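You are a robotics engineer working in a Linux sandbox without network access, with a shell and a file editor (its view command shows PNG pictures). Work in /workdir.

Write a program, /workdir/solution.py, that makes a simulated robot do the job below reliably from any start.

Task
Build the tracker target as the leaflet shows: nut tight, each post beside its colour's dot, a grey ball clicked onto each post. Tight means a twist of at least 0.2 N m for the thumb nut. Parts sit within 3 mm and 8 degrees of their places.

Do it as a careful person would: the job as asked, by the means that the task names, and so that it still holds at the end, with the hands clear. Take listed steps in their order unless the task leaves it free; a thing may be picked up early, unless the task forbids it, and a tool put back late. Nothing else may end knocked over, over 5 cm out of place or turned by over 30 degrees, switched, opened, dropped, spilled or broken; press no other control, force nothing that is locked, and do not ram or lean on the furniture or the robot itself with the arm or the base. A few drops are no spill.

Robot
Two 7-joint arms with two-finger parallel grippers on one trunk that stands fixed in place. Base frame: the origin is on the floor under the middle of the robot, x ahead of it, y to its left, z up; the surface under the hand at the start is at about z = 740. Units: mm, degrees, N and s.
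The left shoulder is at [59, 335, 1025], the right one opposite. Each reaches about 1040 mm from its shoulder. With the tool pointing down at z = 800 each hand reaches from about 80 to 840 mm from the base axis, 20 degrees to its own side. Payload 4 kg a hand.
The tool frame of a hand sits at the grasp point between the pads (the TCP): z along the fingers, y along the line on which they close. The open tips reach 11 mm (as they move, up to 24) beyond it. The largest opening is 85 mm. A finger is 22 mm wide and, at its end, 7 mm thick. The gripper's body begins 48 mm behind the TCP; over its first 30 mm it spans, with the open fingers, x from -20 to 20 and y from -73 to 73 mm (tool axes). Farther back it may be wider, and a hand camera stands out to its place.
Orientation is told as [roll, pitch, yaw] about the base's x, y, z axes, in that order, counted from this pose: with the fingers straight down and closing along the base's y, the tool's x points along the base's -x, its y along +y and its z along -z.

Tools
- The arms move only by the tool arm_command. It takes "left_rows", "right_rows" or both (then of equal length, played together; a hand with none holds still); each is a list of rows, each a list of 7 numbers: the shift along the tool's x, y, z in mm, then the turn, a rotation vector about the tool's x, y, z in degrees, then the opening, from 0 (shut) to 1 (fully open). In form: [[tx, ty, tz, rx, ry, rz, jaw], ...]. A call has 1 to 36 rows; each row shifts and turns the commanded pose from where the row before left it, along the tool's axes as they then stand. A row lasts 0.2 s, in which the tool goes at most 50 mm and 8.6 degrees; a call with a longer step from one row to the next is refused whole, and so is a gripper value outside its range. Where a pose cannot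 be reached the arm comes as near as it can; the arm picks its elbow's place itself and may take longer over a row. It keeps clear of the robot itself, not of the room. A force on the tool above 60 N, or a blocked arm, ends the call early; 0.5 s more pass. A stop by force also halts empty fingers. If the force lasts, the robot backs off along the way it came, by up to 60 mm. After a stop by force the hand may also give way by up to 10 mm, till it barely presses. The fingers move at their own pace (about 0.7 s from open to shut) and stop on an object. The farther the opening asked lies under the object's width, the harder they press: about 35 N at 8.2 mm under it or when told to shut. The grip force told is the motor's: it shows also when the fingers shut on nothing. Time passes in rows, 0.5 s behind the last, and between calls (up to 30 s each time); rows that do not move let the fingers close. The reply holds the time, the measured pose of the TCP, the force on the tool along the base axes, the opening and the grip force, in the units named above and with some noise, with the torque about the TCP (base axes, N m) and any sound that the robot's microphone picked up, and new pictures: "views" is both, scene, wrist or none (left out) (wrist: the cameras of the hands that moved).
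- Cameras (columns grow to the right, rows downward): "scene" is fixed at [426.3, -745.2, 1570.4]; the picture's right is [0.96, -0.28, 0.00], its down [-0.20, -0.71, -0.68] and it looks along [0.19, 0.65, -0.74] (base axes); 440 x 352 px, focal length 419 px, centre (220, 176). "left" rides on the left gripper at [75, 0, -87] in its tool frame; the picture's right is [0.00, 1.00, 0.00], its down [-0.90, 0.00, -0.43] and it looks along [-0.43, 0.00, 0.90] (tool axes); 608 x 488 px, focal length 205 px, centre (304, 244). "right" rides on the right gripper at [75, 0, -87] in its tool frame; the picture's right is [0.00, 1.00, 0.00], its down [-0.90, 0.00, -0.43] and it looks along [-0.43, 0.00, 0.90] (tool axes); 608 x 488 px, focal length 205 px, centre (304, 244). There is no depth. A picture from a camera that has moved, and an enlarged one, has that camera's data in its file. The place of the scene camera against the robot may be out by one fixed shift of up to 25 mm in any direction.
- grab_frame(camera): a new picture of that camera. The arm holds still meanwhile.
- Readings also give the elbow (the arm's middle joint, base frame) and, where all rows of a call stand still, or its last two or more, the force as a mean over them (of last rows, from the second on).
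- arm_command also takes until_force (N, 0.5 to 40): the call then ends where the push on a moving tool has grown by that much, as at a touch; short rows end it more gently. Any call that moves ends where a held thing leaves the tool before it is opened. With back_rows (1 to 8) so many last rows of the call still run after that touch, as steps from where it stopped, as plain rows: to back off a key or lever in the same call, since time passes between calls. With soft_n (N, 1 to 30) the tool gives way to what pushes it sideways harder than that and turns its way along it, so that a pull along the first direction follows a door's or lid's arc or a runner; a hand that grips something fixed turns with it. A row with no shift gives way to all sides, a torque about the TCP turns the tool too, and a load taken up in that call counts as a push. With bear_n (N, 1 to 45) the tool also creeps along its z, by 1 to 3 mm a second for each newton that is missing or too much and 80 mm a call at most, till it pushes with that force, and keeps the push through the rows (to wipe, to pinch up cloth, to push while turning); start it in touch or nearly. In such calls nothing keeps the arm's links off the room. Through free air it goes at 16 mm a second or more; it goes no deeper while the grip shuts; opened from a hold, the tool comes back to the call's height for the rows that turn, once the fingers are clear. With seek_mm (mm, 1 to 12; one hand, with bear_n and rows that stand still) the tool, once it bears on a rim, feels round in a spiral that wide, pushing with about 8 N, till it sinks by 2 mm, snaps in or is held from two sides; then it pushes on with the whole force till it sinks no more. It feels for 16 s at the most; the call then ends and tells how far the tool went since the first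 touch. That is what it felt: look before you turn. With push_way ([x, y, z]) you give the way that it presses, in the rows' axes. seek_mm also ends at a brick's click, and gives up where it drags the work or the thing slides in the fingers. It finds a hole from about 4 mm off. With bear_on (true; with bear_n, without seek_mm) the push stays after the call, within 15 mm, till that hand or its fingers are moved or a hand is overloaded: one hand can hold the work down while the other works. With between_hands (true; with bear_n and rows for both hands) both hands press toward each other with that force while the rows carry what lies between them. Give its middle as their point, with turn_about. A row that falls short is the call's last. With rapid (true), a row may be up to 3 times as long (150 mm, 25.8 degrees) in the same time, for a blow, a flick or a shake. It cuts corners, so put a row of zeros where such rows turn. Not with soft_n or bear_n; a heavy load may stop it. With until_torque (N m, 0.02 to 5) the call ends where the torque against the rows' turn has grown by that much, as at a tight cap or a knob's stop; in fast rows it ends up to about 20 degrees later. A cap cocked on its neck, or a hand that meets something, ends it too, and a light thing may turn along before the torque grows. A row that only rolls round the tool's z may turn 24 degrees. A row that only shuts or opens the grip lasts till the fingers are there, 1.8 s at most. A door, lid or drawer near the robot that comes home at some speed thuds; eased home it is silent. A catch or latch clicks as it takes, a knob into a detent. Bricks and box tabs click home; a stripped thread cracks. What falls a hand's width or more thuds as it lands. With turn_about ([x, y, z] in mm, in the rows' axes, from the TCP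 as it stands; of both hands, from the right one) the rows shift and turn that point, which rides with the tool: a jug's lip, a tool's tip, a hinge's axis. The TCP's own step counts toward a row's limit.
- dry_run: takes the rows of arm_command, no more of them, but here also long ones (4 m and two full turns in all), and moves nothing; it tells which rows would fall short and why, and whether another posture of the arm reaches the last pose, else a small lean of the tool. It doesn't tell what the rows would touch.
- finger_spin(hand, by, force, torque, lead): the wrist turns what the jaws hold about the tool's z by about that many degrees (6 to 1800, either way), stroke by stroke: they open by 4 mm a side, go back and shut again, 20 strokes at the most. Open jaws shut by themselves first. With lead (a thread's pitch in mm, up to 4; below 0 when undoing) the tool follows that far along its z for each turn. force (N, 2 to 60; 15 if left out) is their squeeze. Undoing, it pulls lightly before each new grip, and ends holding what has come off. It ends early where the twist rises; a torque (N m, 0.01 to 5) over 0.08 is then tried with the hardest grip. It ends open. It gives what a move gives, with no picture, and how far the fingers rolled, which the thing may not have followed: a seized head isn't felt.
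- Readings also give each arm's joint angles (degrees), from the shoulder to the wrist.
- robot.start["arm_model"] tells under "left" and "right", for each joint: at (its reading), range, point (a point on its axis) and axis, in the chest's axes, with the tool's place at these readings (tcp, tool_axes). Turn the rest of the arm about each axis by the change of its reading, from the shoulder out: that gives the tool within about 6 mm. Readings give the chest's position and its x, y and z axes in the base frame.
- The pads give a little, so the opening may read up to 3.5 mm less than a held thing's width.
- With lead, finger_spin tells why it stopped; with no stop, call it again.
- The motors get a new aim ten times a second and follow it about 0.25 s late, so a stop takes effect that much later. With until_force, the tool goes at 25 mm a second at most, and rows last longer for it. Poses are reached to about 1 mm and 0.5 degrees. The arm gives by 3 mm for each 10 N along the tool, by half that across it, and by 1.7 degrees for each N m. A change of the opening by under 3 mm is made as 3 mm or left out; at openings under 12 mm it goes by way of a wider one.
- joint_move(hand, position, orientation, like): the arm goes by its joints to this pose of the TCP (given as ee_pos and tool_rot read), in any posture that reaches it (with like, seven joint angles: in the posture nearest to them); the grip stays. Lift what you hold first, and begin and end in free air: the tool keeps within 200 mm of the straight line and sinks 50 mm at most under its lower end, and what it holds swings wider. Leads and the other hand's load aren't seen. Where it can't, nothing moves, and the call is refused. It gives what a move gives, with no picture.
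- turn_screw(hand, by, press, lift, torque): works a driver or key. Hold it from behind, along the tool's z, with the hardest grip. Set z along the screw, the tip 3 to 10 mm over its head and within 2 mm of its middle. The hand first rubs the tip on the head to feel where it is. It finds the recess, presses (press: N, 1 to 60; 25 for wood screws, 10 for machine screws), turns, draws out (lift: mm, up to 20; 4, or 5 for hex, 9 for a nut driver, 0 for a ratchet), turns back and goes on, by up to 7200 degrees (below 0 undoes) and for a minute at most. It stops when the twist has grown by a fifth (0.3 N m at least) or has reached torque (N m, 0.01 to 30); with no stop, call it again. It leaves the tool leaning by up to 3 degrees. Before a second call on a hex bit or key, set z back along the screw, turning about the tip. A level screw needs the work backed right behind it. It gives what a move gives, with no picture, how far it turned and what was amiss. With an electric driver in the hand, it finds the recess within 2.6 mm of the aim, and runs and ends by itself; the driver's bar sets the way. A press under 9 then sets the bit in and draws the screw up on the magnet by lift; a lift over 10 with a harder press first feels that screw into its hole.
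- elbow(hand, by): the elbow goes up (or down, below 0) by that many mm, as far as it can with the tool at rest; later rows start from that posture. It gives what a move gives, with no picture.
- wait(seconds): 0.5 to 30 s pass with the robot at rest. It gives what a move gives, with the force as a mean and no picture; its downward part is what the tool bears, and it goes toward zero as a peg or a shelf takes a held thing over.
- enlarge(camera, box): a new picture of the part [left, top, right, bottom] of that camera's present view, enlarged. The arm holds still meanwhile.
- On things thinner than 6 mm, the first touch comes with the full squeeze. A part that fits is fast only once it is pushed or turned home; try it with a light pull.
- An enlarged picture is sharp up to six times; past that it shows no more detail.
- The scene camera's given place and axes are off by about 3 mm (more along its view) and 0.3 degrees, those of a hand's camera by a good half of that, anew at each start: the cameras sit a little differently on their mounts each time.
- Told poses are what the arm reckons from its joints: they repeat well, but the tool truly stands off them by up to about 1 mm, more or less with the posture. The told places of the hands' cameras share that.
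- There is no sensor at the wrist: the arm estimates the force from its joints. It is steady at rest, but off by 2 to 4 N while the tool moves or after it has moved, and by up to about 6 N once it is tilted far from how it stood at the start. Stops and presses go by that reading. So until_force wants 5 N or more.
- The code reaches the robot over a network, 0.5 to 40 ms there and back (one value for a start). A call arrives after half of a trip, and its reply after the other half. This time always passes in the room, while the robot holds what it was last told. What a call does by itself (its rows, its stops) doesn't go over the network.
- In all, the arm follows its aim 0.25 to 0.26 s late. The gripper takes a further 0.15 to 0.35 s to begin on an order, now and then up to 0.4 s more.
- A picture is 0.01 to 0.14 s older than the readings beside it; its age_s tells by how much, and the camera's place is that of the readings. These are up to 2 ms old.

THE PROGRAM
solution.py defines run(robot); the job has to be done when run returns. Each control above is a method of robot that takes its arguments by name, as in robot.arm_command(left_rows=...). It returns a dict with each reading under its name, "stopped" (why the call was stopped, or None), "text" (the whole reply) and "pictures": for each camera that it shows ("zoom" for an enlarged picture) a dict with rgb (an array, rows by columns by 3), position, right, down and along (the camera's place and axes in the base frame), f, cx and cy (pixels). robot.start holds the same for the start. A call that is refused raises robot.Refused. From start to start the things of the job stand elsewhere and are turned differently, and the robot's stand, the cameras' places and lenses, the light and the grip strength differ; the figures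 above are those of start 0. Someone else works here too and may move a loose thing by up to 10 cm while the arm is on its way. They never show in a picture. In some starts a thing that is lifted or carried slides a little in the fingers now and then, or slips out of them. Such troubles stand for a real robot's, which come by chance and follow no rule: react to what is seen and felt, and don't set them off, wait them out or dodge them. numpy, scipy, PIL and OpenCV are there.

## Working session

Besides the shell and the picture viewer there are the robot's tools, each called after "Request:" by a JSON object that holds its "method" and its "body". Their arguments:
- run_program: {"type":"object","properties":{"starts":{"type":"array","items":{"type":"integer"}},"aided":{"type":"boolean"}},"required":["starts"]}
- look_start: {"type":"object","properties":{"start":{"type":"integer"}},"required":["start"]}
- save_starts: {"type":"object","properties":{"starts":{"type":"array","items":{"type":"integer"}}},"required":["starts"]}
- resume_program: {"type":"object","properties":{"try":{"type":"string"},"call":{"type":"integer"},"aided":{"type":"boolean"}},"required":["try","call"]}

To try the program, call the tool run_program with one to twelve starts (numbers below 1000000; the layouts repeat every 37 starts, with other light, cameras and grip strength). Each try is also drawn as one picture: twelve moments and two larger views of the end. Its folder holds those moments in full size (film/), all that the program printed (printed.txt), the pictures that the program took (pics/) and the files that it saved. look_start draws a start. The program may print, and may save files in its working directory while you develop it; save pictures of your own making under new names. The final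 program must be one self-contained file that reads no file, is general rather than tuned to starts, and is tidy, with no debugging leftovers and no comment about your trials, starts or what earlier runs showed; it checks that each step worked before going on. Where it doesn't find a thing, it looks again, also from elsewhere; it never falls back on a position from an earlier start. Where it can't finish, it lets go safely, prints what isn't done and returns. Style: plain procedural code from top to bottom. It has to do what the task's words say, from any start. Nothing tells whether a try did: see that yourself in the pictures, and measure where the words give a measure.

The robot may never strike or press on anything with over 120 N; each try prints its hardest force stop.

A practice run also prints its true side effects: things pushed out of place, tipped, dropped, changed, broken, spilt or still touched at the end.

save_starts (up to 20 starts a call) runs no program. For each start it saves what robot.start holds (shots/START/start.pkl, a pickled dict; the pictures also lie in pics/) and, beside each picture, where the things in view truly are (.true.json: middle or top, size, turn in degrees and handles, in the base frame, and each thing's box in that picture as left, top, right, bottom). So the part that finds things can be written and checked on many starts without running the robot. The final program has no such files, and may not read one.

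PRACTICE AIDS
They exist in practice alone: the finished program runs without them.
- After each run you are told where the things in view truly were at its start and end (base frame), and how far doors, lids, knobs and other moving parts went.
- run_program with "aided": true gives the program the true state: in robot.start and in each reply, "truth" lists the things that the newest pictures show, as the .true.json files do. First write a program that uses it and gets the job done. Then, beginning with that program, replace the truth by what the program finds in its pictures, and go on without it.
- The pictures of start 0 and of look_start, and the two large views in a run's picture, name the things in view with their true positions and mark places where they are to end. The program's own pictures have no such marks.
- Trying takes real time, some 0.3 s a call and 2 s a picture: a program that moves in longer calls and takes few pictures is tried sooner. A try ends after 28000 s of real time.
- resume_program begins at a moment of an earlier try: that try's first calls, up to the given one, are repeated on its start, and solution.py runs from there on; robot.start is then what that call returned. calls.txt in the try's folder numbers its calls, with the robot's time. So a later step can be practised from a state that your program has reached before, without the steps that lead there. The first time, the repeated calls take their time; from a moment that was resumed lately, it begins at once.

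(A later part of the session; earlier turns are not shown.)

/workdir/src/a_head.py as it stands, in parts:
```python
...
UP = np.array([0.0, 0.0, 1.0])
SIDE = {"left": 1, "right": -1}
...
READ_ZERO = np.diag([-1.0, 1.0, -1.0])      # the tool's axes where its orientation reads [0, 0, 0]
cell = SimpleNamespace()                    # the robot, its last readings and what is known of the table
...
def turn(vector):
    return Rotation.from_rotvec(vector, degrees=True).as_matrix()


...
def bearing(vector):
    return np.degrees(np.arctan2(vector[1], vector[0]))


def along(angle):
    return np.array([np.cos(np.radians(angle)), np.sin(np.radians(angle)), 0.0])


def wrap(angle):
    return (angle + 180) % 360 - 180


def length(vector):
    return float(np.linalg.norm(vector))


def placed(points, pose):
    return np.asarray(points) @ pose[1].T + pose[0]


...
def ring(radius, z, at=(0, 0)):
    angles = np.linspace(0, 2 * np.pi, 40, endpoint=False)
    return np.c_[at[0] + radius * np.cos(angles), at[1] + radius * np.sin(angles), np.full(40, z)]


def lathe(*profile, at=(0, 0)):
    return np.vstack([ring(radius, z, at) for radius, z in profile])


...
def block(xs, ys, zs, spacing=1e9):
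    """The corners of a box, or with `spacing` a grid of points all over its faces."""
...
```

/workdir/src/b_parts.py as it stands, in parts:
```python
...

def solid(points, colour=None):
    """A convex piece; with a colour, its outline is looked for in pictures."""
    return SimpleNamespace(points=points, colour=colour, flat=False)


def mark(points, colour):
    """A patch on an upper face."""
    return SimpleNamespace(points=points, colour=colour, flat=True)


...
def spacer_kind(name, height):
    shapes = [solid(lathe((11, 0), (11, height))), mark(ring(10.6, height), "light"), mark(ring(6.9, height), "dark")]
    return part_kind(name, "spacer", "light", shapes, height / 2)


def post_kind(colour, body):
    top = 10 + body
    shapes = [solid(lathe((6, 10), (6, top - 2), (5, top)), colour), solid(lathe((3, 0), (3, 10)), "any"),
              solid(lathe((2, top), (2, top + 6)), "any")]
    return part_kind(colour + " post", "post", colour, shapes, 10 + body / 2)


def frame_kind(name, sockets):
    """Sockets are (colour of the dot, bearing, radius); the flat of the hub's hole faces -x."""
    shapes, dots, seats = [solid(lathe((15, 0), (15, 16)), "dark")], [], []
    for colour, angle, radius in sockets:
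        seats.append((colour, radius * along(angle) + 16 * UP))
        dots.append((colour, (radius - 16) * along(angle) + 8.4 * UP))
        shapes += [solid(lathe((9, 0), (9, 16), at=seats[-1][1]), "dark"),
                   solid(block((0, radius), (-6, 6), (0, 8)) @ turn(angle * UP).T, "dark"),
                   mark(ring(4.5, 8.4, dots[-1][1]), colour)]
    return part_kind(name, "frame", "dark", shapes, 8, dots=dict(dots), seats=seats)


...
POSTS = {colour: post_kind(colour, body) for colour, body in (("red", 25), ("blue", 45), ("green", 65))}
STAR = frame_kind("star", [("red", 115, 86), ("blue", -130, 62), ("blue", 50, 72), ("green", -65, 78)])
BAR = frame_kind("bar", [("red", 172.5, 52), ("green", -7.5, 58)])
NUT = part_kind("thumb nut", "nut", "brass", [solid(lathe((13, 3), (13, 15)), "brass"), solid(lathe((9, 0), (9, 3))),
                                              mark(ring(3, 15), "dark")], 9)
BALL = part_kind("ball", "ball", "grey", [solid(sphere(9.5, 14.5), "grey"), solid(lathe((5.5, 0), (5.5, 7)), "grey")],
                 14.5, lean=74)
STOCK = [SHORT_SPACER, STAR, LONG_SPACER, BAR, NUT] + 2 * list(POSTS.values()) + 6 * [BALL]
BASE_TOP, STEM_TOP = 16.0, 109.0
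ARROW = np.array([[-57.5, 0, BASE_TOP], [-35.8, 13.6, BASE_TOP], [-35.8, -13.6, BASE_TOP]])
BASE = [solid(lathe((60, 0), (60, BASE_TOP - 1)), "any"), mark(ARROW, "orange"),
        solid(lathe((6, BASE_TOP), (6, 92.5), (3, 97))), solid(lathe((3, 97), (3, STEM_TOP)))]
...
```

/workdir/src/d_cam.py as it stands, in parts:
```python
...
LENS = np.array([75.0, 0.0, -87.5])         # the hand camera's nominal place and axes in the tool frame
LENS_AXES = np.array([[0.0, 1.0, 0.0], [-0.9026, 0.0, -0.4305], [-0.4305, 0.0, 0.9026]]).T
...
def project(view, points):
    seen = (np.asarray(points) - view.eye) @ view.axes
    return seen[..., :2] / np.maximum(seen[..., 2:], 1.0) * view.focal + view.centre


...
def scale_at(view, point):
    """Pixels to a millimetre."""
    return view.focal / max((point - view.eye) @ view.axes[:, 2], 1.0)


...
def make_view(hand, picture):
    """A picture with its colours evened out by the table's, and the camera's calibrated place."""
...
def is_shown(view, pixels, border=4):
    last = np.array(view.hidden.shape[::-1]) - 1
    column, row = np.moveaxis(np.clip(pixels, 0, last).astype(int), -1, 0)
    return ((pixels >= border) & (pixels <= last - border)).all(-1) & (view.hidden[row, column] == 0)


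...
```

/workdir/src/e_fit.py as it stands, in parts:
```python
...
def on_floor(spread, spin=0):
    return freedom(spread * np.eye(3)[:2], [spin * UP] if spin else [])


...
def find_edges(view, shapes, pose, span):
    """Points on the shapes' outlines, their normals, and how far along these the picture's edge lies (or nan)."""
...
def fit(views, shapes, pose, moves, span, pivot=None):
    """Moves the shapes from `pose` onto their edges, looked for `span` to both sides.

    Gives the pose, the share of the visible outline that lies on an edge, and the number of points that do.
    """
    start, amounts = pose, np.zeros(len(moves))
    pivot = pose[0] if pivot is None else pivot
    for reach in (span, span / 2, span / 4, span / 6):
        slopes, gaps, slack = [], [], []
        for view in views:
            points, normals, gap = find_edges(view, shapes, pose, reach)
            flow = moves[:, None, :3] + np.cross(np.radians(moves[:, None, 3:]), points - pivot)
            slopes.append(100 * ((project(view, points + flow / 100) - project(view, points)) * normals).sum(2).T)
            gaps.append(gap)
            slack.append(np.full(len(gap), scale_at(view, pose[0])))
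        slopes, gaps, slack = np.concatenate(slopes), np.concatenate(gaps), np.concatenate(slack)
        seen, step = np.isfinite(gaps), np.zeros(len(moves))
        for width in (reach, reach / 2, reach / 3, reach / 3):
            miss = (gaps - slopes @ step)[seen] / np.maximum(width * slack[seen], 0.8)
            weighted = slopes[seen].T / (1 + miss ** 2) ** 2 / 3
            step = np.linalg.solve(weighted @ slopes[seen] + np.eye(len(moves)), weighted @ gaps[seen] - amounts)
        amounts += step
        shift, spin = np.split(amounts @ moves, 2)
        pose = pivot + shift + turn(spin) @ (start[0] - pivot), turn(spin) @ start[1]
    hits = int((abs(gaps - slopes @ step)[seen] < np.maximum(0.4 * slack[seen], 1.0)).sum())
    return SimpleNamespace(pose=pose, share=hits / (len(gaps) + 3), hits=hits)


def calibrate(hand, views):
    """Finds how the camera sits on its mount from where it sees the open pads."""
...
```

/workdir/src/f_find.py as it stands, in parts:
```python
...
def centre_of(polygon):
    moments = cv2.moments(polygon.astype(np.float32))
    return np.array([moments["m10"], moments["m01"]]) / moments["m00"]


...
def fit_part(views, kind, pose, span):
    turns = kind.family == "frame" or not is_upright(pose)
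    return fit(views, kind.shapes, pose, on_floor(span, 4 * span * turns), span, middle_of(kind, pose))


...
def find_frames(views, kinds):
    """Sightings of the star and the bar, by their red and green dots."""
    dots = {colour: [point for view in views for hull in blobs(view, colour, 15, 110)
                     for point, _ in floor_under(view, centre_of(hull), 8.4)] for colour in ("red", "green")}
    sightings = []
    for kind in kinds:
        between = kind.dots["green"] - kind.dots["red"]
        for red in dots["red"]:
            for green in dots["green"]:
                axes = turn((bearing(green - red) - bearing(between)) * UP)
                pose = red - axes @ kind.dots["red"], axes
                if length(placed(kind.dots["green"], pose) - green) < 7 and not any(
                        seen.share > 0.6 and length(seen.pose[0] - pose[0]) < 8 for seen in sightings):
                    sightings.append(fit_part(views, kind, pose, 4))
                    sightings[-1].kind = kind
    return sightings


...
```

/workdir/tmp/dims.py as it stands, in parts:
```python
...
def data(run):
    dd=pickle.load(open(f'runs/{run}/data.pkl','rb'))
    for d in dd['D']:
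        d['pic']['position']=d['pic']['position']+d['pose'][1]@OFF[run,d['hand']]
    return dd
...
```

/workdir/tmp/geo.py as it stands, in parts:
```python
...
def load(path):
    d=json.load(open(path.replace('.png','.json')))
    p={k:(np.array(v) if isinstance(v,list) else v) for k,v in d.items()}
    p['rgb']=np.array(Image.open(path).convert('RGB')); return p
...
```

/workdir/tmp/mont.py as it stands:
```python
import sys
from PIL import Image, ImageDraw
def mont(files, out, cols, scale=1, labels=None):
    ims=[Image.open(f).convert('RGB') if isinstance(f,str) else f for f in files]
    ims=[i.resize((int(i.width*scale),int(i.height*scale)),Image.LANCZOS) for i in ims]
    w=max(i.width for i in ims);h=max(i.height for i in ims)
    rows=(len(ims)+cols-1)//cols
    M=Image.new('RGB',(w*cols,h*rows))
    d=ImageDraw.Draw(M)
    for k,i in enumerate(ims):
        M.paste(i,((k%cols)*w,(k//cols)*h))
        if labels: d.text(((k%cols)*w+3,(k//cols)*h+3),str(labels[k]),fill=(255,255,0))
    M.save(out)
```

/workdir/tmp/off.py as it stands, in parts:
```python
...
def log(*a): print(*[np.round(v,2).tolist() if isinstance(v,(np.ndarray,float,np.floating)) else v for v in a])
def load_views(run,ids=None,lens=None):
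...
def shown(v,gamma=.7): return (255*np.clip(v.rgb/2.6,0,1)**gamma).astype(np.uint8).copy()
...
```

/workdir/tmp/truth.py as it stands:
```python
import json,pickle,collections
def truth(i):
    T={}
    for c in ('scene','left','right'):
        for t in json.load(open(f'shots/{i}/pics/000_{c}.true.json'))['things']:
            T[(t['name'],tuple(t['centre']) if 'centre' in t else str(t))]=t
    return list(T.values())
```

View /workdir/tmp/a.png

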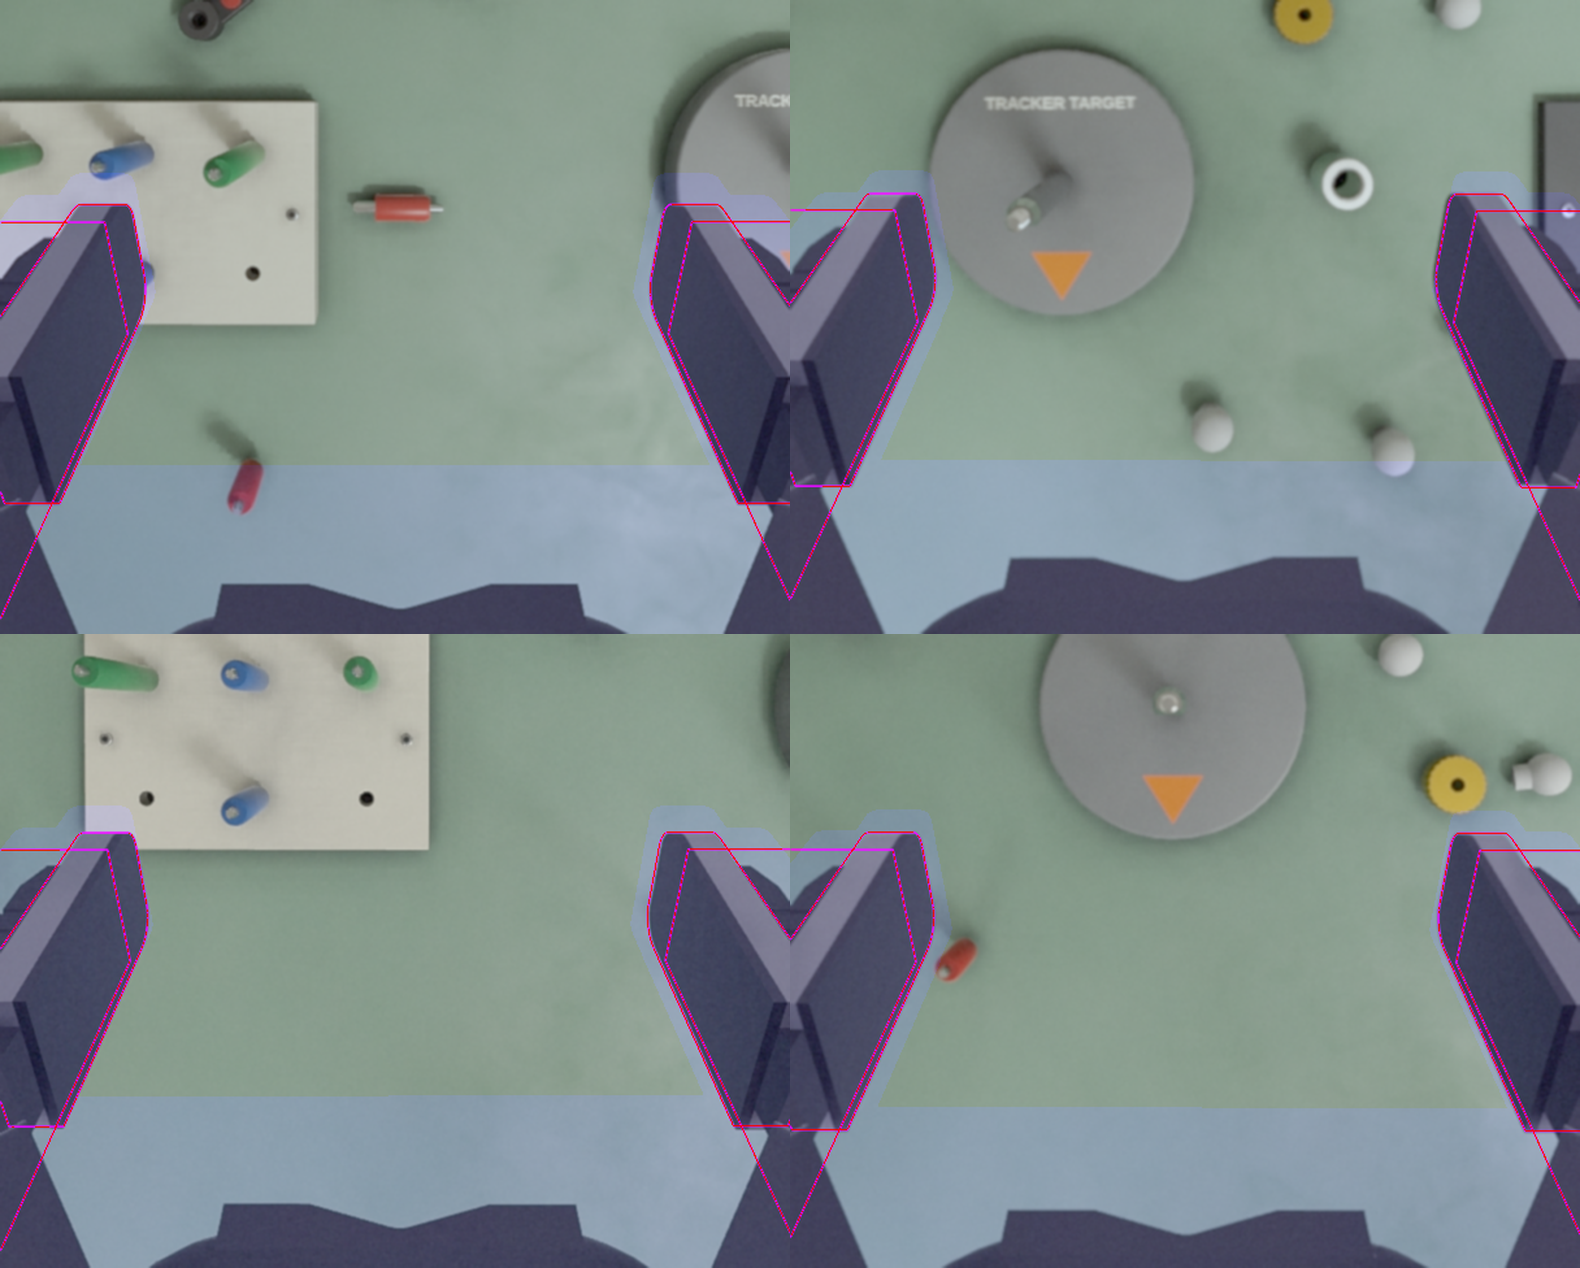

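```bash
cd /workdir; cat >> tmp/off.py <<'E'
NAMES={'four-armed star':'star','two-armed bar':'bar','long post':'green post','medium post':'blue post','short post':'red post','marker ball':'ball'}
KINDS={k.name:k for k in STOCK}
def load_old(run):
    dd=pickle.load(open(f'/workdir/runs/{run}/data.pkl','rb'))
    cell.arms={h:SimpleNamespace(lens=np.zeros(3),gains=None,load=None,opening=85.) for h in SIDE}
    def mk(d):
        h=d['hand']; p=d['pic']; A=np.column_stack([p['right'],p['down'],p['along']])@LENS_AXES.T
        cell.reading={h+'_ee_pos':np.array(p['position'])-A@LENS,h+'_tool_rot':Rotation.from_matrix(A@READ_ZERO).as_euler('xyz',degrees=True),h+'_width':d['width']}
        v=make_view(h,p); v.hand=h; v.tag=d['tag']; return v
    for h in SIDE:
        r=calibrate(h,[mk(d) for d in dd['D'] if d['tag']=='fingers' and d['hand']==h]); log(run,h,cell.arms[h].lens,r.share)
    return [mk(d) for d in dd['D']],dd['T']
def overlay(v,shapes,pose,span=1,crop=None,up=1):
    im=shown(v,.6)
    if up>1: im=cv2.resize(im,None,fx=up,fy=up,interpolation=cv2.INTER_CUBIC)
    P,N,G=find_edges(v,shapes,pose,span); U=project(v,P); f=lambda u:tuple(int(x) for x in ((u+.5)*up-.5)*16)
    for u,n,g in zip(U,N,G):
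        cv2.circle(im,f(u),14,(255,0,255),-1,cv2.LINE_AA,4)
        if np.isfinite(g): cv2.circle(im,f(u+g*n),14,(255,255,0),-1,cv2.LINE_AA,4)
    im=Image.fromarray(im)
    if crop:
        a=np.vstack([project(v,placed(s.points,pose)) for s in shapes]); c=(a.min(0)+a.max(0))/2*up; r=np.ptp(a,axis=0).max()*up*.6
        im=im.crop([int(x) for x in (*(c-r),*(c+r))]).resize((crop,crop),Image.LANCZOS)
    return im
def residuals(views,shapes,pose,span=1):
    out=[]
    for s in shapes:
        if not s.colour: continue
        sh=[SimpleNamespace(**{**vars(o),'colour':o.colour if o is s else None}) for o in shapes]
        g=np.concatenate([find_edges(v,sh,pose,span)[2]/scale_at(v,pose[0]) for v in views])
        out.append(f'{s.colour}:{np.nanmedian(g):.2f}({np.isfinite(g).sum()}/{len(g)})' if np.isfinite(g).any() else s.colour+':-')
    return ' '.join(out)
E
python - <<'E'
exec(open('/workdir/tmp/off.py').read())
ims=[]
for run in ('008_start2','008_start9'):
    V,T=load_old(run)
    m=np.mean([t['centre'] for t in T if t['name']=='medium post'],0)
    for v in V:
        if v.tag in NAMES or v.tag in KINDS:
            K=KINDS[NAMES.get(v.tag,v.tag)]
            t=min([t for t in T if t['name']==v.tag],key=lambda t:length(project(v,t['centre'])-[304,244]))
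            if t['tilt']>5: continue
            pose=(np.array([*t['centre'][:2],t['foot_top_z'][0]],float),turn((t['yaw']+90)*UP))
            r=fit_part([v],K,pose,4); log(K.name,r.pose[0]-pose[0],r.share,bearing(r.pose[1][:,0])-bearing(pose[1][:,0]),residuals([v],K.shapes,r.pose))
            if K is not BALL or len(ims)%7==6 : ims.append(overlay(v,K.shapes,r.pose,crop=400))
    A=[v for v in V if v.tag=='stem']
    r=fit(A,BASE,(np.array([m[0]-3+20-27+10,m[1]-300,740]),np.eye(3)),on_floor(5,5),8); log('base',r.pose[0],m,r.share,residuals(A,BASE,r.pose,4))
    ims.append(overlay(A[0],BASE,r.pose,4,crop=400))
mont(ims,'tmp/a.png',4)
E
```

```text
008_start2 left [0.08, -0.83, 2.81] 0.81
008_start2 right [-2.01, 1.27, 1.45] 0.82
short spacer [-0.02, 0.69, 0.0] 0.5 0.0 light:0.30(70/70) dark:-0.41(58/58)
red post [0.87, -0.65, 0.0] 0.73 0.0 red:-0.15(59/59) any:-0.45(20/25) any:-0.48(17/17)
red post [0.87, -0.62, 0.0] 0.81 0.0 red:-0.14(59/59) any:-0.05(23/25) any:-0.42(17/17)
long spacer [0.22, 1.0, 0.0] 0.4 0.0 light:0.36(70/70) dark:-0.44(61/61)
bar [2.22, 3.03, 0.0] 0.36 0.1 dark:-0.39(47/47) dark:-0.68(47/47) dark:-0.42(21/21) red:-0.19(21/21) dark:-0.04(40/55) dark:-0.92(30/30) green:0.30(31/31)
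thumb nut [0.52, 1.02, 0.0] 0.72 0.0 brass:-0.06(70/70) dark:0.10(26/26)
ball [1.44, 0.54, 0.0] 0.97 0.0 grey:0.11(56/56) grey:0.10(34/34)
ball [1.07, 0.74, 0.0] 0.97 0.0 grey:0.10(57/57) grey:0.06(34/34)
ball [1.0, 0.97, 0.0] 0.97 0.0 grey:0.15(56/56) grey:0.06(34/34)
ball [0.71, 0.94, 0.0] 0.77 0.0 grey:0.30(56/56) grey:0.03(33/33)
base [625.59, -44.71, 740.0] [610.0, 255.0, 774.0] 0.91 any:0.09(31/31) orange:-
008_start9 left [0.7, -0.6, -0.84] 0.83
008_start9 right [0.24, -0.09, -0.01] 0.79
short spacer [0.28, 0.73, 0.0] 0.56 0.0 light:0.29(70/70) dark:-0.36(59/59)
red post [1.6, 0.27, 0.0] 0.78 0.0 red:-0.13(58/58) any:-0.14(25/25) any:-0.60(16/16)
red post [1.47, 0.3, 0.0] 0.74 0.0 red:-0.11(58/58) any:-0.09(20/25) any:-0.55(16/16)
long spacer [0.52, 0.54, 0.0] 0.48 0.0 light:0.38(70/70) dark:-0.64(60/60)
bar [-1.24, -0.97, 0.0] 0.35 1.24 dark:-0.39(48/48) dark:-0.04(41/54) dark:-0.65(24/24) red:-0.27(31/31) dark:-0.41(46/46) dark:-0.48(21/21) green:-1.24(19/20)
thumb nut [0.86, 0.47, 0.0] 0.72 0.0 brass:-0.07(70/70) dark:0.04(26/26)
ball [1.08, 0.74, 0.0] 0.97 0.0 grey:0.13(56/56) grey:0.07(34/34)
ball [0.38, 0.79, 0.0] 0.96 0.0 grey:0.20(56/56) grey:0.02(34/34)
ball [0.63, 0.69, 0.0] 0.97 0.0 grey:0.09(56/56) grey:0.08(33/33)
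ball [0.62, 0.38, 0.0] 0.97 0.0 grey:0.09(57/57) grey:0.11(34/34)
base [607.17, 6.76, 740.0] [610.0, 305.0, 774.0] 0.24 any:0.39(18/27) orange:-
```

View /workdir/tmp/a.png

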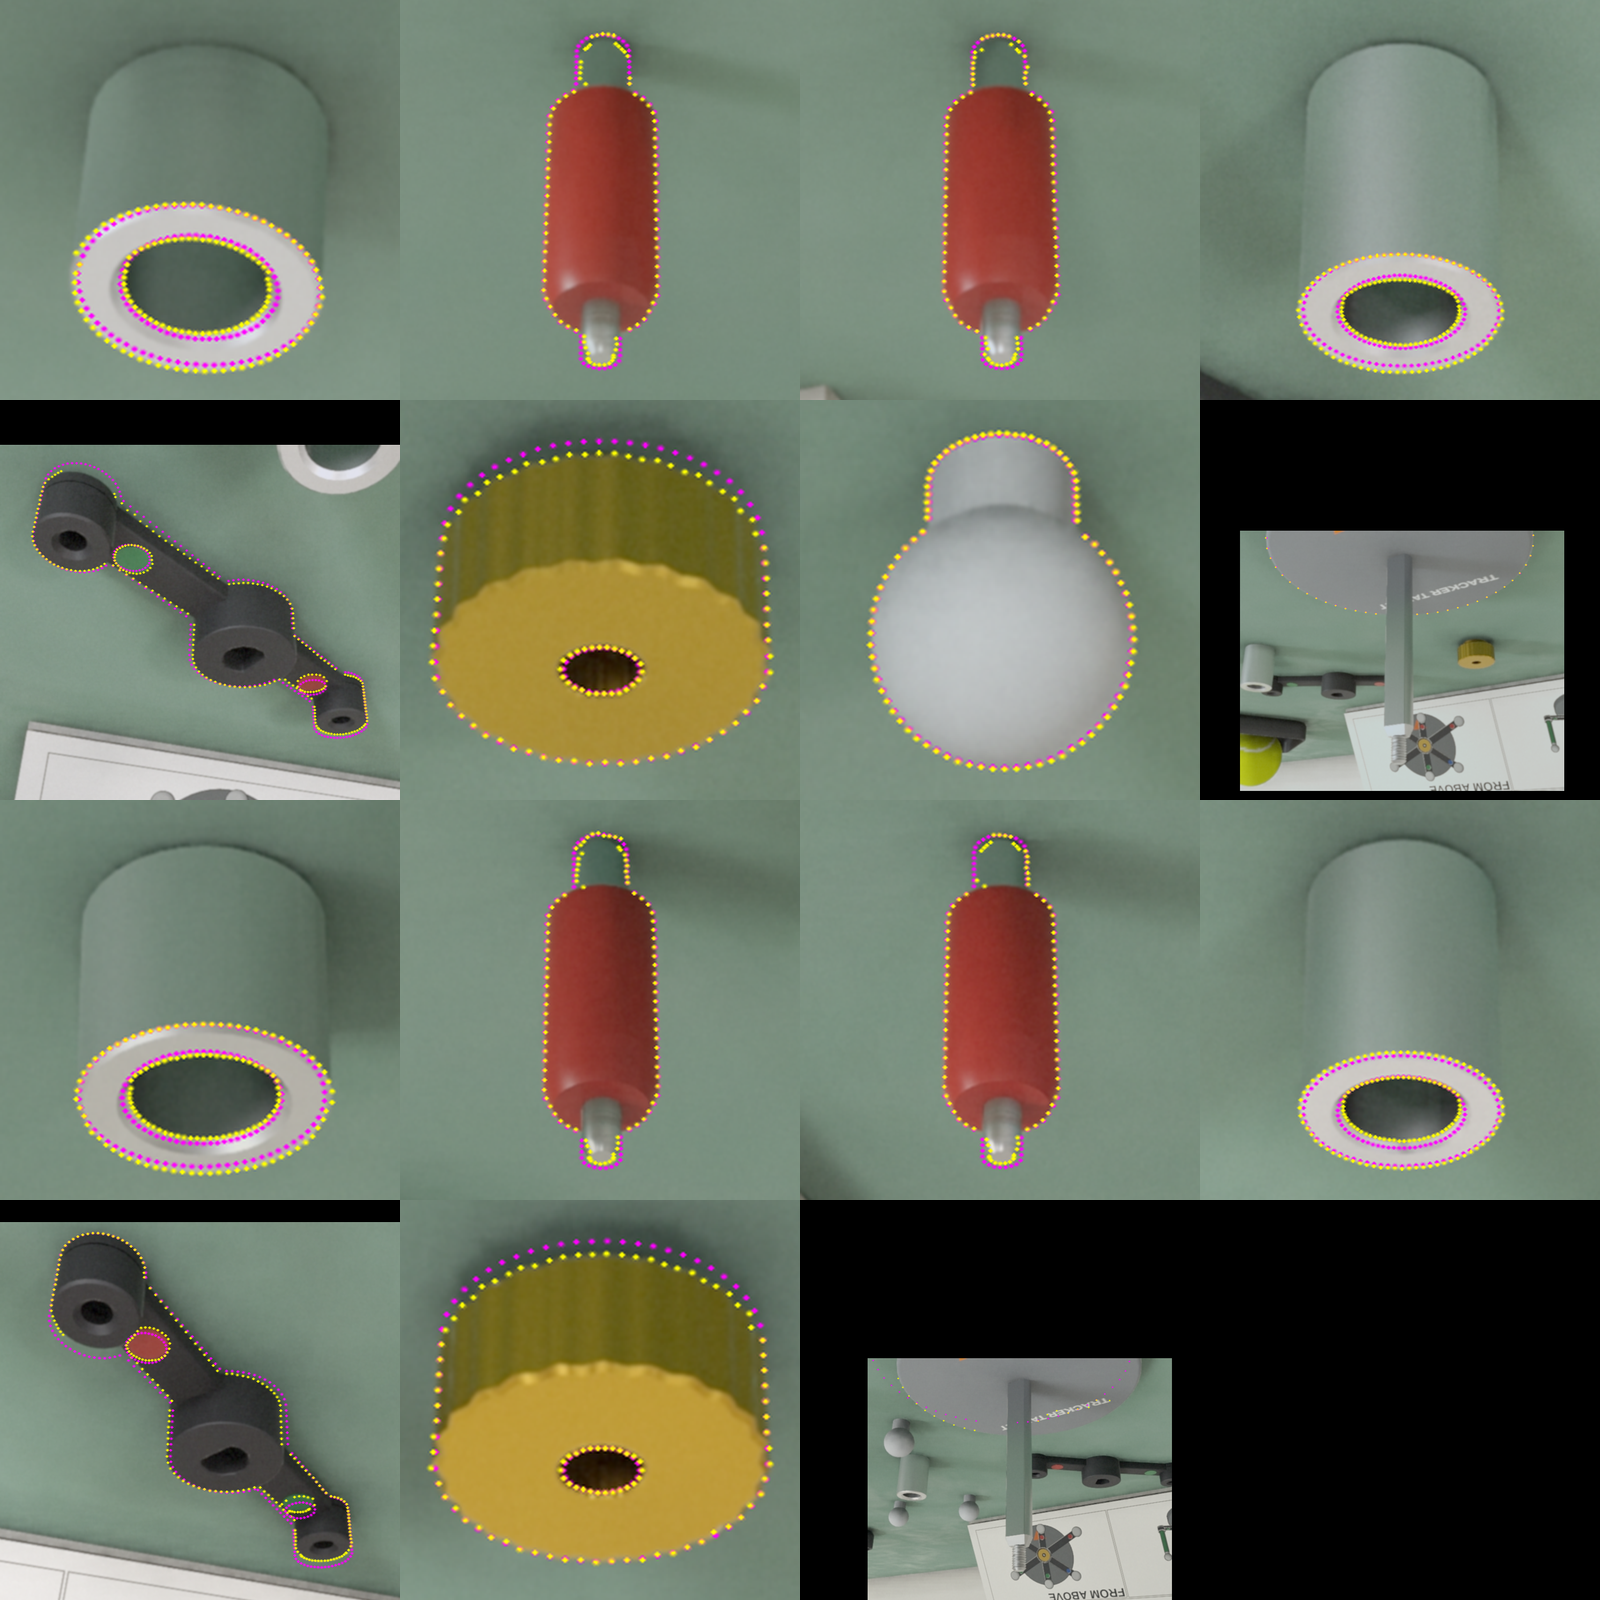

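```bash
cd /workdir; cat >> tmp/off.py <<'E'
from scipy.optimize import least_squares
def parfit(items,make,x0,spans=(4,2,1,.7)):
    """items: list of (view,pose); each gets its own xy+yaw. make(x)->shapes"""
    x0=np.array(x0,float); n=len(x0); x=x0.copy(); poses=[p for v,p in items]
    for span in spans:
        sh=make(x); obs=[]
        for k,(v,_) in enumerate(items):
            poses[k]=fit([v],sh,poses[k],on_floor(3,3),span).pose
            for i,s in enumerate(sh):
                if not s.colour: continue
                one=[SimpleNamespace(**{**vars(o),'colour':o.colour if o is s else None}) for o in sh]
                P,N,G=find_edges(v,one,poses[k],span); ok=np.isfinite(G)
                if ok.any(): obs.append((k,i,N[ok],(project(v,P[ok])*N[ok]).sum(1)+G[ok]))
        def res(y):
            sh=make(y[:n]); q=y[n:].reshape(-1,3)
            ps=[(p[0]+[a[0],a[1],0],turn(a[2]*UP)@p[1]) for p,a in zip(poses,q)]
            return np.concatenate([((project(items[k][0],placed(sh[i].points,ps[k]))@N.T).max(0)-t)/1.0 for k,i,N,t in obs]+[(y[:n]-x0)*.05,y[n:]*.05])
        s=least_squares(res,np.r_[x,np.zeros(3*len(items))],loss='cauchy',f_scale=1.0,max_nfev=12); x=s.x[:n]
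    return x,poses,np.median(abs(s.fun))
def survey_views(run):
    V=load_views(run); lens={}
    for h in SIDE:
        cell.arms[h].lens=np.zeros(3); calibrate(h,[v for v in V if v.focal>500 and v.hand==h]); lens[h]=cell.arms[h].lens
    return load_views(run,lens=lens)
E
cat > tmp/t.py <<'E'
exec(open('/workdir/tmp/off.py').read())
I={'base':[],'star':[],'bar':[]}
for run in sorted(glob.glob('runs/010_*')):
    run=os.path.basename(run); k=int(run.split('start')[1]); V=survey_views(run); T=truth(k)
    m=np.mean([t['centre'] for t in T if t['name']=='medium post'],0)
    b=np.array([m[0]+15,m[1]-300,740])
    for v in V:
        if is_shown(v,project(v,placed(ring(60,16),(b,np.eye(3))))).all(): I['base'].append((v,(b,np.eye(3))))
        for t in T:
            if NAMES.get(t['name']) in('star','bar'):
                K=KINDS[NAMES[t['name']]]; p=(np.array([*t['centre'][:2],740.]),turn((t['yaw']+90)*UP))
                if is_shown(v,project(v,placed(np.vstack([s.points for s in K.shapes]),p))).all() and len(I[K.name])<10: I[K.name].append((v,fit_part([v],K,p,6).pose))
for run in ('008_start2','008_start9'):
    V,T=load_old(run)
    for v in V:
        if v.tag=='two-armed bar':
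            t=[t for t in T if t['name']==v.tag][0]; I['bar'].append((v,fit_part([v],BAR,(np.array([*t['centre'][:2],740.]),turn((t['yaw']+90)*UP)),4).pose))
print({k:len(v) for k,v in I.items()})
def mb(x): return [solid(lathe((x[0],0),(x[0],15)),'any'),mark(np.array([[-x[1],0,16],[-x[2],x[3],16],[-x[2],-x[3],16]]),'orange')]+BASE[2:]
x,p,r=parfit(I['base'][:10],mb,[57,52,31,13.6],(6,4,2,1.5)); log('base',x,r,[np.round(q[0][:2],1).tolist()+[round(bearing(q[1][:,0]),1)] for q in p])
ims=[overlay(I['base'][k][0],mb(x),p[k],2,400,3) for k in (0,3,6,9)]
def mf(K):
    cols=[c for c,_ in K.seats]
    def make(x):
        sh=[solid(lathe((x[0],0),(x[0],16)),'dark')]
        for i,c in enumerate(cols):
            a=[bearing(s) for _,s in K.seats][0] if i==0 else x[7+2*i]; R=x[6+2*i]
            sh+=[solid(lathe((x[1],0),(x[1],16),at=R*along(a)),'dark'),solid(block((0,R),(-x[2],x[2]),(0,8))@turn(a*UP).T,'dark'),mark(ring(x[3],x[5],(R-x[4])*along(a)),c)]
        return sh
    return make,[15,9,6,4.5,16,8.4]+[v for _,s in K.seats for v in (length(s[:2]),bearing(s))]
for K in (STAR,BAR):
    make,x0=mf(K); x,p,r=parfit(I[K.name],make,x0,(4,2,1.5)); log(K.name,x,r)
    ims+=[overlay(I[K.name][k][0],make(x),p[k],1.5,400,3) for k in (0,3,-2,-1)]
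mont(ims,'tmp/a.png',4)
E
time python tmp/t.py
```

```text
008_start2 left [0.08, -0.83, 2.81] 0.81
008_start2 right [-2.01, 1.27, 1.45] 0.82
008_start9 left [0.7, -0.6, -0.84] 0.83
008_start9 right [0.24, -0.09, -0.01] 0.79
{'base': 11, 'star': 10, 'bar': 12}
base [59.91, 55.78, 31.12, 6.95] 0.23 [[726.3, -93.5, np.float64(-1.7)], [726.0, -95.5, np.float64(-1.8)], [673.9, -146.4, np.float64(1.5)], [674.9, -146.6, np.float64(-1.2)], [574.1, 6.9, np.float64(-0.1)], [674.9, 56.2, np.float64(-1.1)], [673.4, 55.9, np.float64(-1.4)], [626.3, 4.5, np.float64(1.4)], [624.8, -45.4, np.float64(1.4)], [625.0, -45.4, np.float64(1.4)]]
star [14.93, 8.34, 5.81, 5.68, 16.79, 7.38, 85.57, 115.0, 65.87, -129.87, 71.66, 49.9, 81.9, -65.0] 0.28
bar [14.67, 8.6, 5.75, 5.02, 17.09, 6.65, 51.79, 172.5, 58.3, -4.86] 0.47
real	0m26.826s
user	0m30.718s
sys	0m2.258s
```

View /workdir/tmp/a.png

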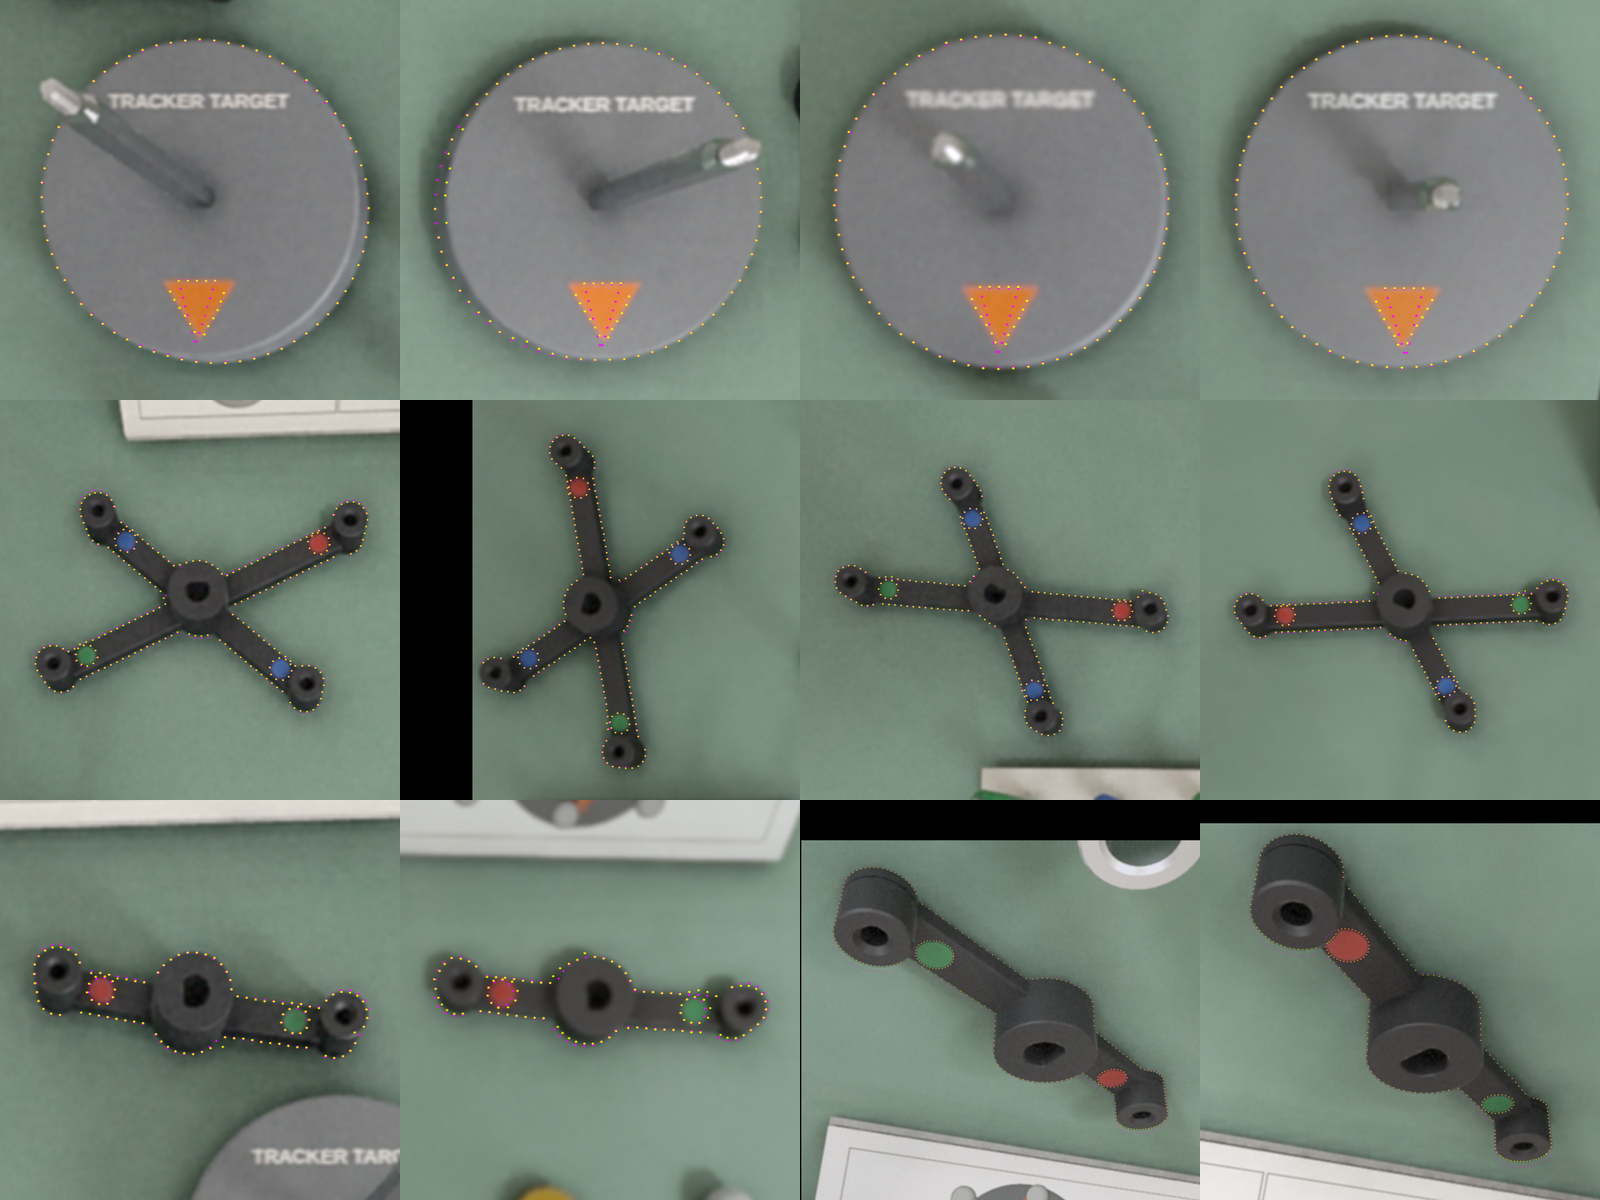

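```bash
cd /workdir; python - <<'E'
s=open('/workdir/src/b_parts.py').read()
s=s.replace('mark(ring(10.6, height), "light"), mark(ring(6.9, height), "dark")]','mark(ring(10.9, height - 0.3), "light"),\n              mark(ring(6.4, height - 0.4), "dark")]')
s=s.replace('''[solid(lathe((6, 10), (6, top - 2), (5, top)), colour), solid(lathe((3, 0), (3, 10)), "any"),
              solid(lathe((2, top), (2, top + 6)), "any")]''','''[solid(lathe((5.9, 10), (5.9, top - 2), (4.9, top)), colour), solid(lathe((2, 0), (2.9, 1), (2.9, 10)), "any"),
              solid(lathe((1.5, top), (1.5, top + 5.5), (1, top + 6)), "any")]''')
s=s.replace('''    shapes, dots, seats = [solid(lathe((15, 0), (15, 16)), "dark")], [], []''','''    shapes, dots, seats = [solid(lathe((14.3, 0), (14.9, 1), (14.9, 15), (14.3, 16)), "dark")], [], []''')
s=s.replace('(radius - 16) * along(angle) + 8.4 * UP','(radius - 17) * along(angle) + DOT_HEIGHT * UP')
s=s.replace('lathe((9, 0), (9, 16), at=','lathe((8.2, 0), (8.8, 1), (8.8, 15), (8.2, 16), at=')
s=s.replace('block((0, radius), (-6, 6), (0, 8))','block((0, radius), (-5.8, 5.8), (0, DOT_HEIGHT))').replace('ring(4.5, 8.4, dots','ring(5, DOT_HEIGHT, dots')
s=s.replace('("blue", -130, 62)','("blue", -130, 66)').replace('("green", -65, 78)','("green", -65, 82)').replace('[("red", 172.5, 52), ("green", -7.5, 58)]','[("red", 172.5, 52), ("green", -5, 58)]')
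s=s.replace('lathe((13, 3), (13, 15)), "brass"), solid(lathe((9, 0), (9, 3)))','lathe((13, 5), (13, 15)), "brass"), solid(lathe((8, 0), (8, 5)))')
s=s.replace('[[-57.5, 0, BASE_TOP], [-35.8, 13.6, BASE_TOP], [-35.8, -13.6, BASE_TOP]]','[[-52.7, 0, BASE_TOP], [-31, 13.6, BASE_TOP], [-31, -13.6, BASE_TOP]]')
s=s.replace('def solid(points','DOT_HEIGHT = 7.0\n\n\ndef solid(points')
open('/workdir/src/b_parts.py','w').write(s)
s=open('/workdir/src/f_find.py').read()
s=s.replace('centre_of(hull), 8.4)','centre_of(hull), DOT_HEIGHT)')
open('/workdir/src/f_find.py','w').write(s)
s=open('/workdir/src/e_fit.py').read()
s=s.replace('np.maximum(0.4 * slack[seen], 1.0)','np.maximum(0.4 * slack[seen], 1.6)')
open('/workdir/src/e_fit.py','w').write(s)
s=open('tmp/t.py').read()
s=s[:s.index('def mb')]+'''
for K in (STAR,BAR):
    d=[]
    for run in sorted(glob.glob('runs/010_*')):
        run=os.path.basename(run); k=int(run.split('start')[1]); V=survey_views(run)
        t=[t for t in truth(k) if NAMES.get(t['name'])==K.name][0]
        p=(np.array([*t['centre'][:2],740.]),turn((t['yaw']+90)*UP)); r=fit_part(V,K,p,6); r=fit_part(V,K,r.pose,2)
        d.append([*(p[1].T@(r.pose[0]-p[0]))[:2],wrap(bearing(r.pose[1][:,0])-t['yaw']-90),r.share])
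    log(K.name,np.mean(d,0),np.std(d,0))
for v,p in I['bar'][-2:]:
    r=fit_part([v],BAR,p,2); log(r.share,residuals([v],BAR.shapes,r.pose))
'''
open('tmp/t.py','w').write(s)
E
python tmp/t.py; python tmp/t_survey.py
```

```text
008_start2 left [0.08, -0.83, 2.81] 0.81
008_start2 right [-2.01, 1.27, 1.45] 0.82
008_start9 left [0.7, -0.6, -0.84] 0.83
008_start9 right [0.24, -0.09, -0.01] 0.79
{'base': 11, 'star': 10, 'bar': 12}
star [-1.66, -1.71, -0.06, 0.85] [1.08, 1.24, 0.38, 0.07]
bar [-3.54, -0.45, -0.17, 0.88] [1.02, 0.66, 0.3, 0.08]
0.73 dark:-0.04(48/48) dark:-0.18(45/45) dark:-0.27(21/21) red:0.09(23/23) dark:-0.02(55/55) dark:-0.35(31/31) green:-0.09(34/34)
0.7 dark:-0.01(48/48) dark:-0.06(53/53) dark:-0.29(25/25) red:-0.11(35/35) dark:-0.14(44/44) dark:-0.14(23/23) green:-0.13(23/23)
0 [726.08, -94.51, 740.0] -0.43 t 1.16 0.2 4.85
    long sp:0.95/165/1 ball:0.94/47/1 short s:0.93/107/1 star:0.93/495/3 bar:0.93/226/3 blue po:0.89/42/1 red pos:0.89/67/1 red pos:0.86/31/1 ball:0.86/31/2 ball:0.85/35/1 ball:0.82/32/1 thumb n:0.82/63/1 ball:0.79/30/80@[ 770. -470.] green p:0.79/52/1 ball:0.77/27/1 blue po:0.76/42/1 green p:0.57/31/2 red pos:0.45/37/262L@[829.  -8.] blue po:0.33/27/181L@[914. 178.] blue po:0.33/39/97L@[826. 231.] red pos:0.32/19/245L@[817. 165.]
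    MISSED []
13 [674.36, -146.5, 740.0] 0.18 t 1.36 0.16 5.49
    long sp:0.94/65/2 red pos:0.92/33/2 ball:0.91/31/1 bar:0.89/275/3 ball:0.87/34/1 short s:0.85/91/2 blue po:0.84/37/1 star:0.81/409/0 blue po:0.80/40/2 thumb n:0.79/139/1 ball:0.79/23/2 ball:0.79/23/40@[ 673. -495.] red pos:0.77/58/1 green p:0.74/42/3 green p:0.73/43/11 ball:0.65/26/2 ball:0.64/28/1 blue po:0.43/46/203L@[797. -13.] red pos:0.43/38/425L@[ 754. -244.] blue po:0.37/22/209@[783. -30.] blue po:0.41/34/199L@[862.  65.] red pos:0.39/24/375L@[860. -39.]
    MISSED []
16 [574.53, 56.12, 740.0] 1.63 t 2.97 0.25 7.76
    short s:0.96/64/1 ball:0.92/33/1 ball:0.90/28/2 ball:0.88/30/1 ball:0.86/31/2 bar:0.86/185/6 long sp:0.86/137/1 ball:0.85/35/154@[ 713. -267.] thumb n:0.79/58/1 star:0.75/365/2 red pos:0.78/92/1L ball:0.72/49/1 blue po:0.65/68/2 red pos:0.62/21/1 green p:0.55/70/2 blue po:0.52/28/1 green p:0.52/61/1 long sp:0.48/24/382L@[604. 310.] short s:0.46/23/120L@[602. 409.] red pos:0.46/28/330L@[739. -38.] blue po:0.32/15/165@[680. 218.] red pos:0.31/19/127L@[662. 315.] blue po:0.30/26/150L@[729. 313.]
    MISSED []
22 [576.2, -145.8, 740.0] -0.28 t 2.32 0.32 6.95
    bar:0.96/215/4 long sp:0.96/64/1 ball:0.93/43/2 ball:0.93/53/2 star:0.92/446/2 ball:0.90/28/65@[ 654. -379.] short s:0.89/64/1 ball:0.85/29/2 thumb n:0.80/103/2 red pos:0.80/28/1 red pos:0.73/24/1 ball:0.71/24/2 ball:0.70/44/2 green p:0.68/62/1 blue po:0.64/69/2 blue po:0.62/36/1 red pos:0.60/41/307L@[701. -28.] green p:0.55/78/2 red pos:0.48/28/364L@[796. 202.] blue po:0.46/51/136L@[699. 228.] blue po:0.41/34/171L@[755. 147.]
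    MISSED []
24 [573.88, 6.44, 740.0] 0.19 t 1.24 0.31 7.32
    bar:0.96/204/4 ball:0.92/44/1 ball:0.91/32/1 ball:0.87/66/79@[ 587. -344.] long sp:0.86/74/1 ball:0.85/35/1 ball:0.83/35/2 star:0.82/427/4 ball:0.78/61/1 short s:0.64/43/2 thumb n:0.64/53/2 red pos:0.62/21/1 blue po:0.53/32/1 blue po:0.52/50/1 red pos:0.50/16/1 green p:0.49/70/2 green p:0.43/34/11 blue po:0.47/43/105L@[682. 270.] long sp:0.46/12/407L@[603. 310.] red pos:0.44/28/301L@[455. -32.] red pos:0.31/11/285@[680. 205.]
    MISSED []
33 [674.17, 56.15, 740.0] 0.28 t 1.37 0.25 7.42
    star:0.98/434/4 blue po:0.93/38/3 long sp:0.88/101/1 green p:0.86/49/2 red pos:0.84/27/2 short s:0.77/51/3 red pos:0.77/27/1 ball:0.76/54/2 thumb n:0.75/56/2 ball:0.74/53/2 green p:0.72/41/2 bar:0.65/199/2 blue po:0.59/32/2 ball:0.59/32/2 ball:0.59/23/2 ball:0.58/22/47@[ 659. -283.] ball:0.55/41/2 red pos:0.54/33/403L@[851. 353.] red pos:0.40/38/289L@[ 558. -111.] blue po:0.34/18/98@[783. 373.] ball:0.38/23/498L@[930. 220.]
    MISSED []
34 [575.07, -145.19, 740.0] -0.34 t 1.39 0.31 5.91
    long sp:0.96/114/1 short s:0.96/86/1 ball:0.92/72/1 ball:0.91/29/1 star:0.88/424/3 thumb n:0.88/73/1 bar:0.87/211/3 ball:0.86/30/47@[ 714. -408.] red pos:0.85/28/1 ball:0.87/20/1L ball:0.81/30/0 ball:0.80/37/0 red pos:0.80/28/1 blue po:0.73/80/1 blue po:0.71/42/1 green p:0.70/64/11 green p:0.61/83/1 blue po:0.55/48/162L@[738. 204.] red pos:0.44/21/250@[680. 237.] red pos:0.41/24/444L@[ 698. -312.]
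    MISSED []
36 [626.29, 4.63, 740.0] -0.3 t 1.61 0.2 4.45
    long sp:0.91/63/1 ball:0.90/43/1 red pos:0.82/14/1 ball:0.80/32/1 bar:0.80/165/3 ball:0.79/26/0 star:0.79/352/1 thumb n:0.79/59/2 ball:0.78/25/99@[ 637. -344.] red pos:0.71/39/1 ball:0.70/38/1 blue po:0.64/28/1 short s:0.63/60/1 blue po:0.61/56/1 green p:0.60/33/1 ball:0.53/18/4 green p:0.47/19/1 red pos:0.50/30/180L@[751. 306.] blue po:0.48/40/189L@[803. 392.] red pos:0.48/29/189L@[738.  86.] blue po:0.33/28/92L@[707. 357.]
    MISSED []
8 [624.93, -45.59, 740.0] 0.2 t 2.3 0.29 5.05
    bar:0.97/198/4 ball:0.92/36/2 ball:0.91/32/137@[ 739. -362.] ball:0.91/42/2 thumb n:0.90/125/1 ball:0.90/69/1 ball:0.88/75/1 ball:0.88/28/0 star:0.86/433/3 red pos:0.82/28/1 long sp:0.80/55/2 short s:0.74/48/1 red pos:0.72/26/2 green p:0.65/35/1 blue po:0.58/42/2 blue po:0.52/22/1 green p:0.50/29/1 red pos:0.45/26/345L@[ 744. -143.] red pos:0.44/27/408L@[810. 352.] short s:0.32/6/275L@[654. 235.] blue po:0.31/32/141L@[775. 262.] blue po:0.31/26/231L@[860. 310.]
    MISSED []
9 [625.15, 3.6, 740.0] -0.23 t 2.19 0.3 6.58
    long sp:0.96/66/2 short s:0.95/63/2 bar:0.92/219/5 ball:0.90/28/2 ball:0.90/36/2 ball:0.89/32/70@[ 749. -281.] ball:0.88/38/2 star:0.79/361/5 thumb n:0.74/123/2 blue po:0.73/32/2 ball:0.74/75/2L green p:0.69/37/1 red pos:0.68/27/1 blue po:0.62/57/1 green p:0.59/23/2 ball:0.57/46/1 red pos:0.54/19/1 blue po:0.40/33/105L@[733. 336.]
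    MISSED []
```

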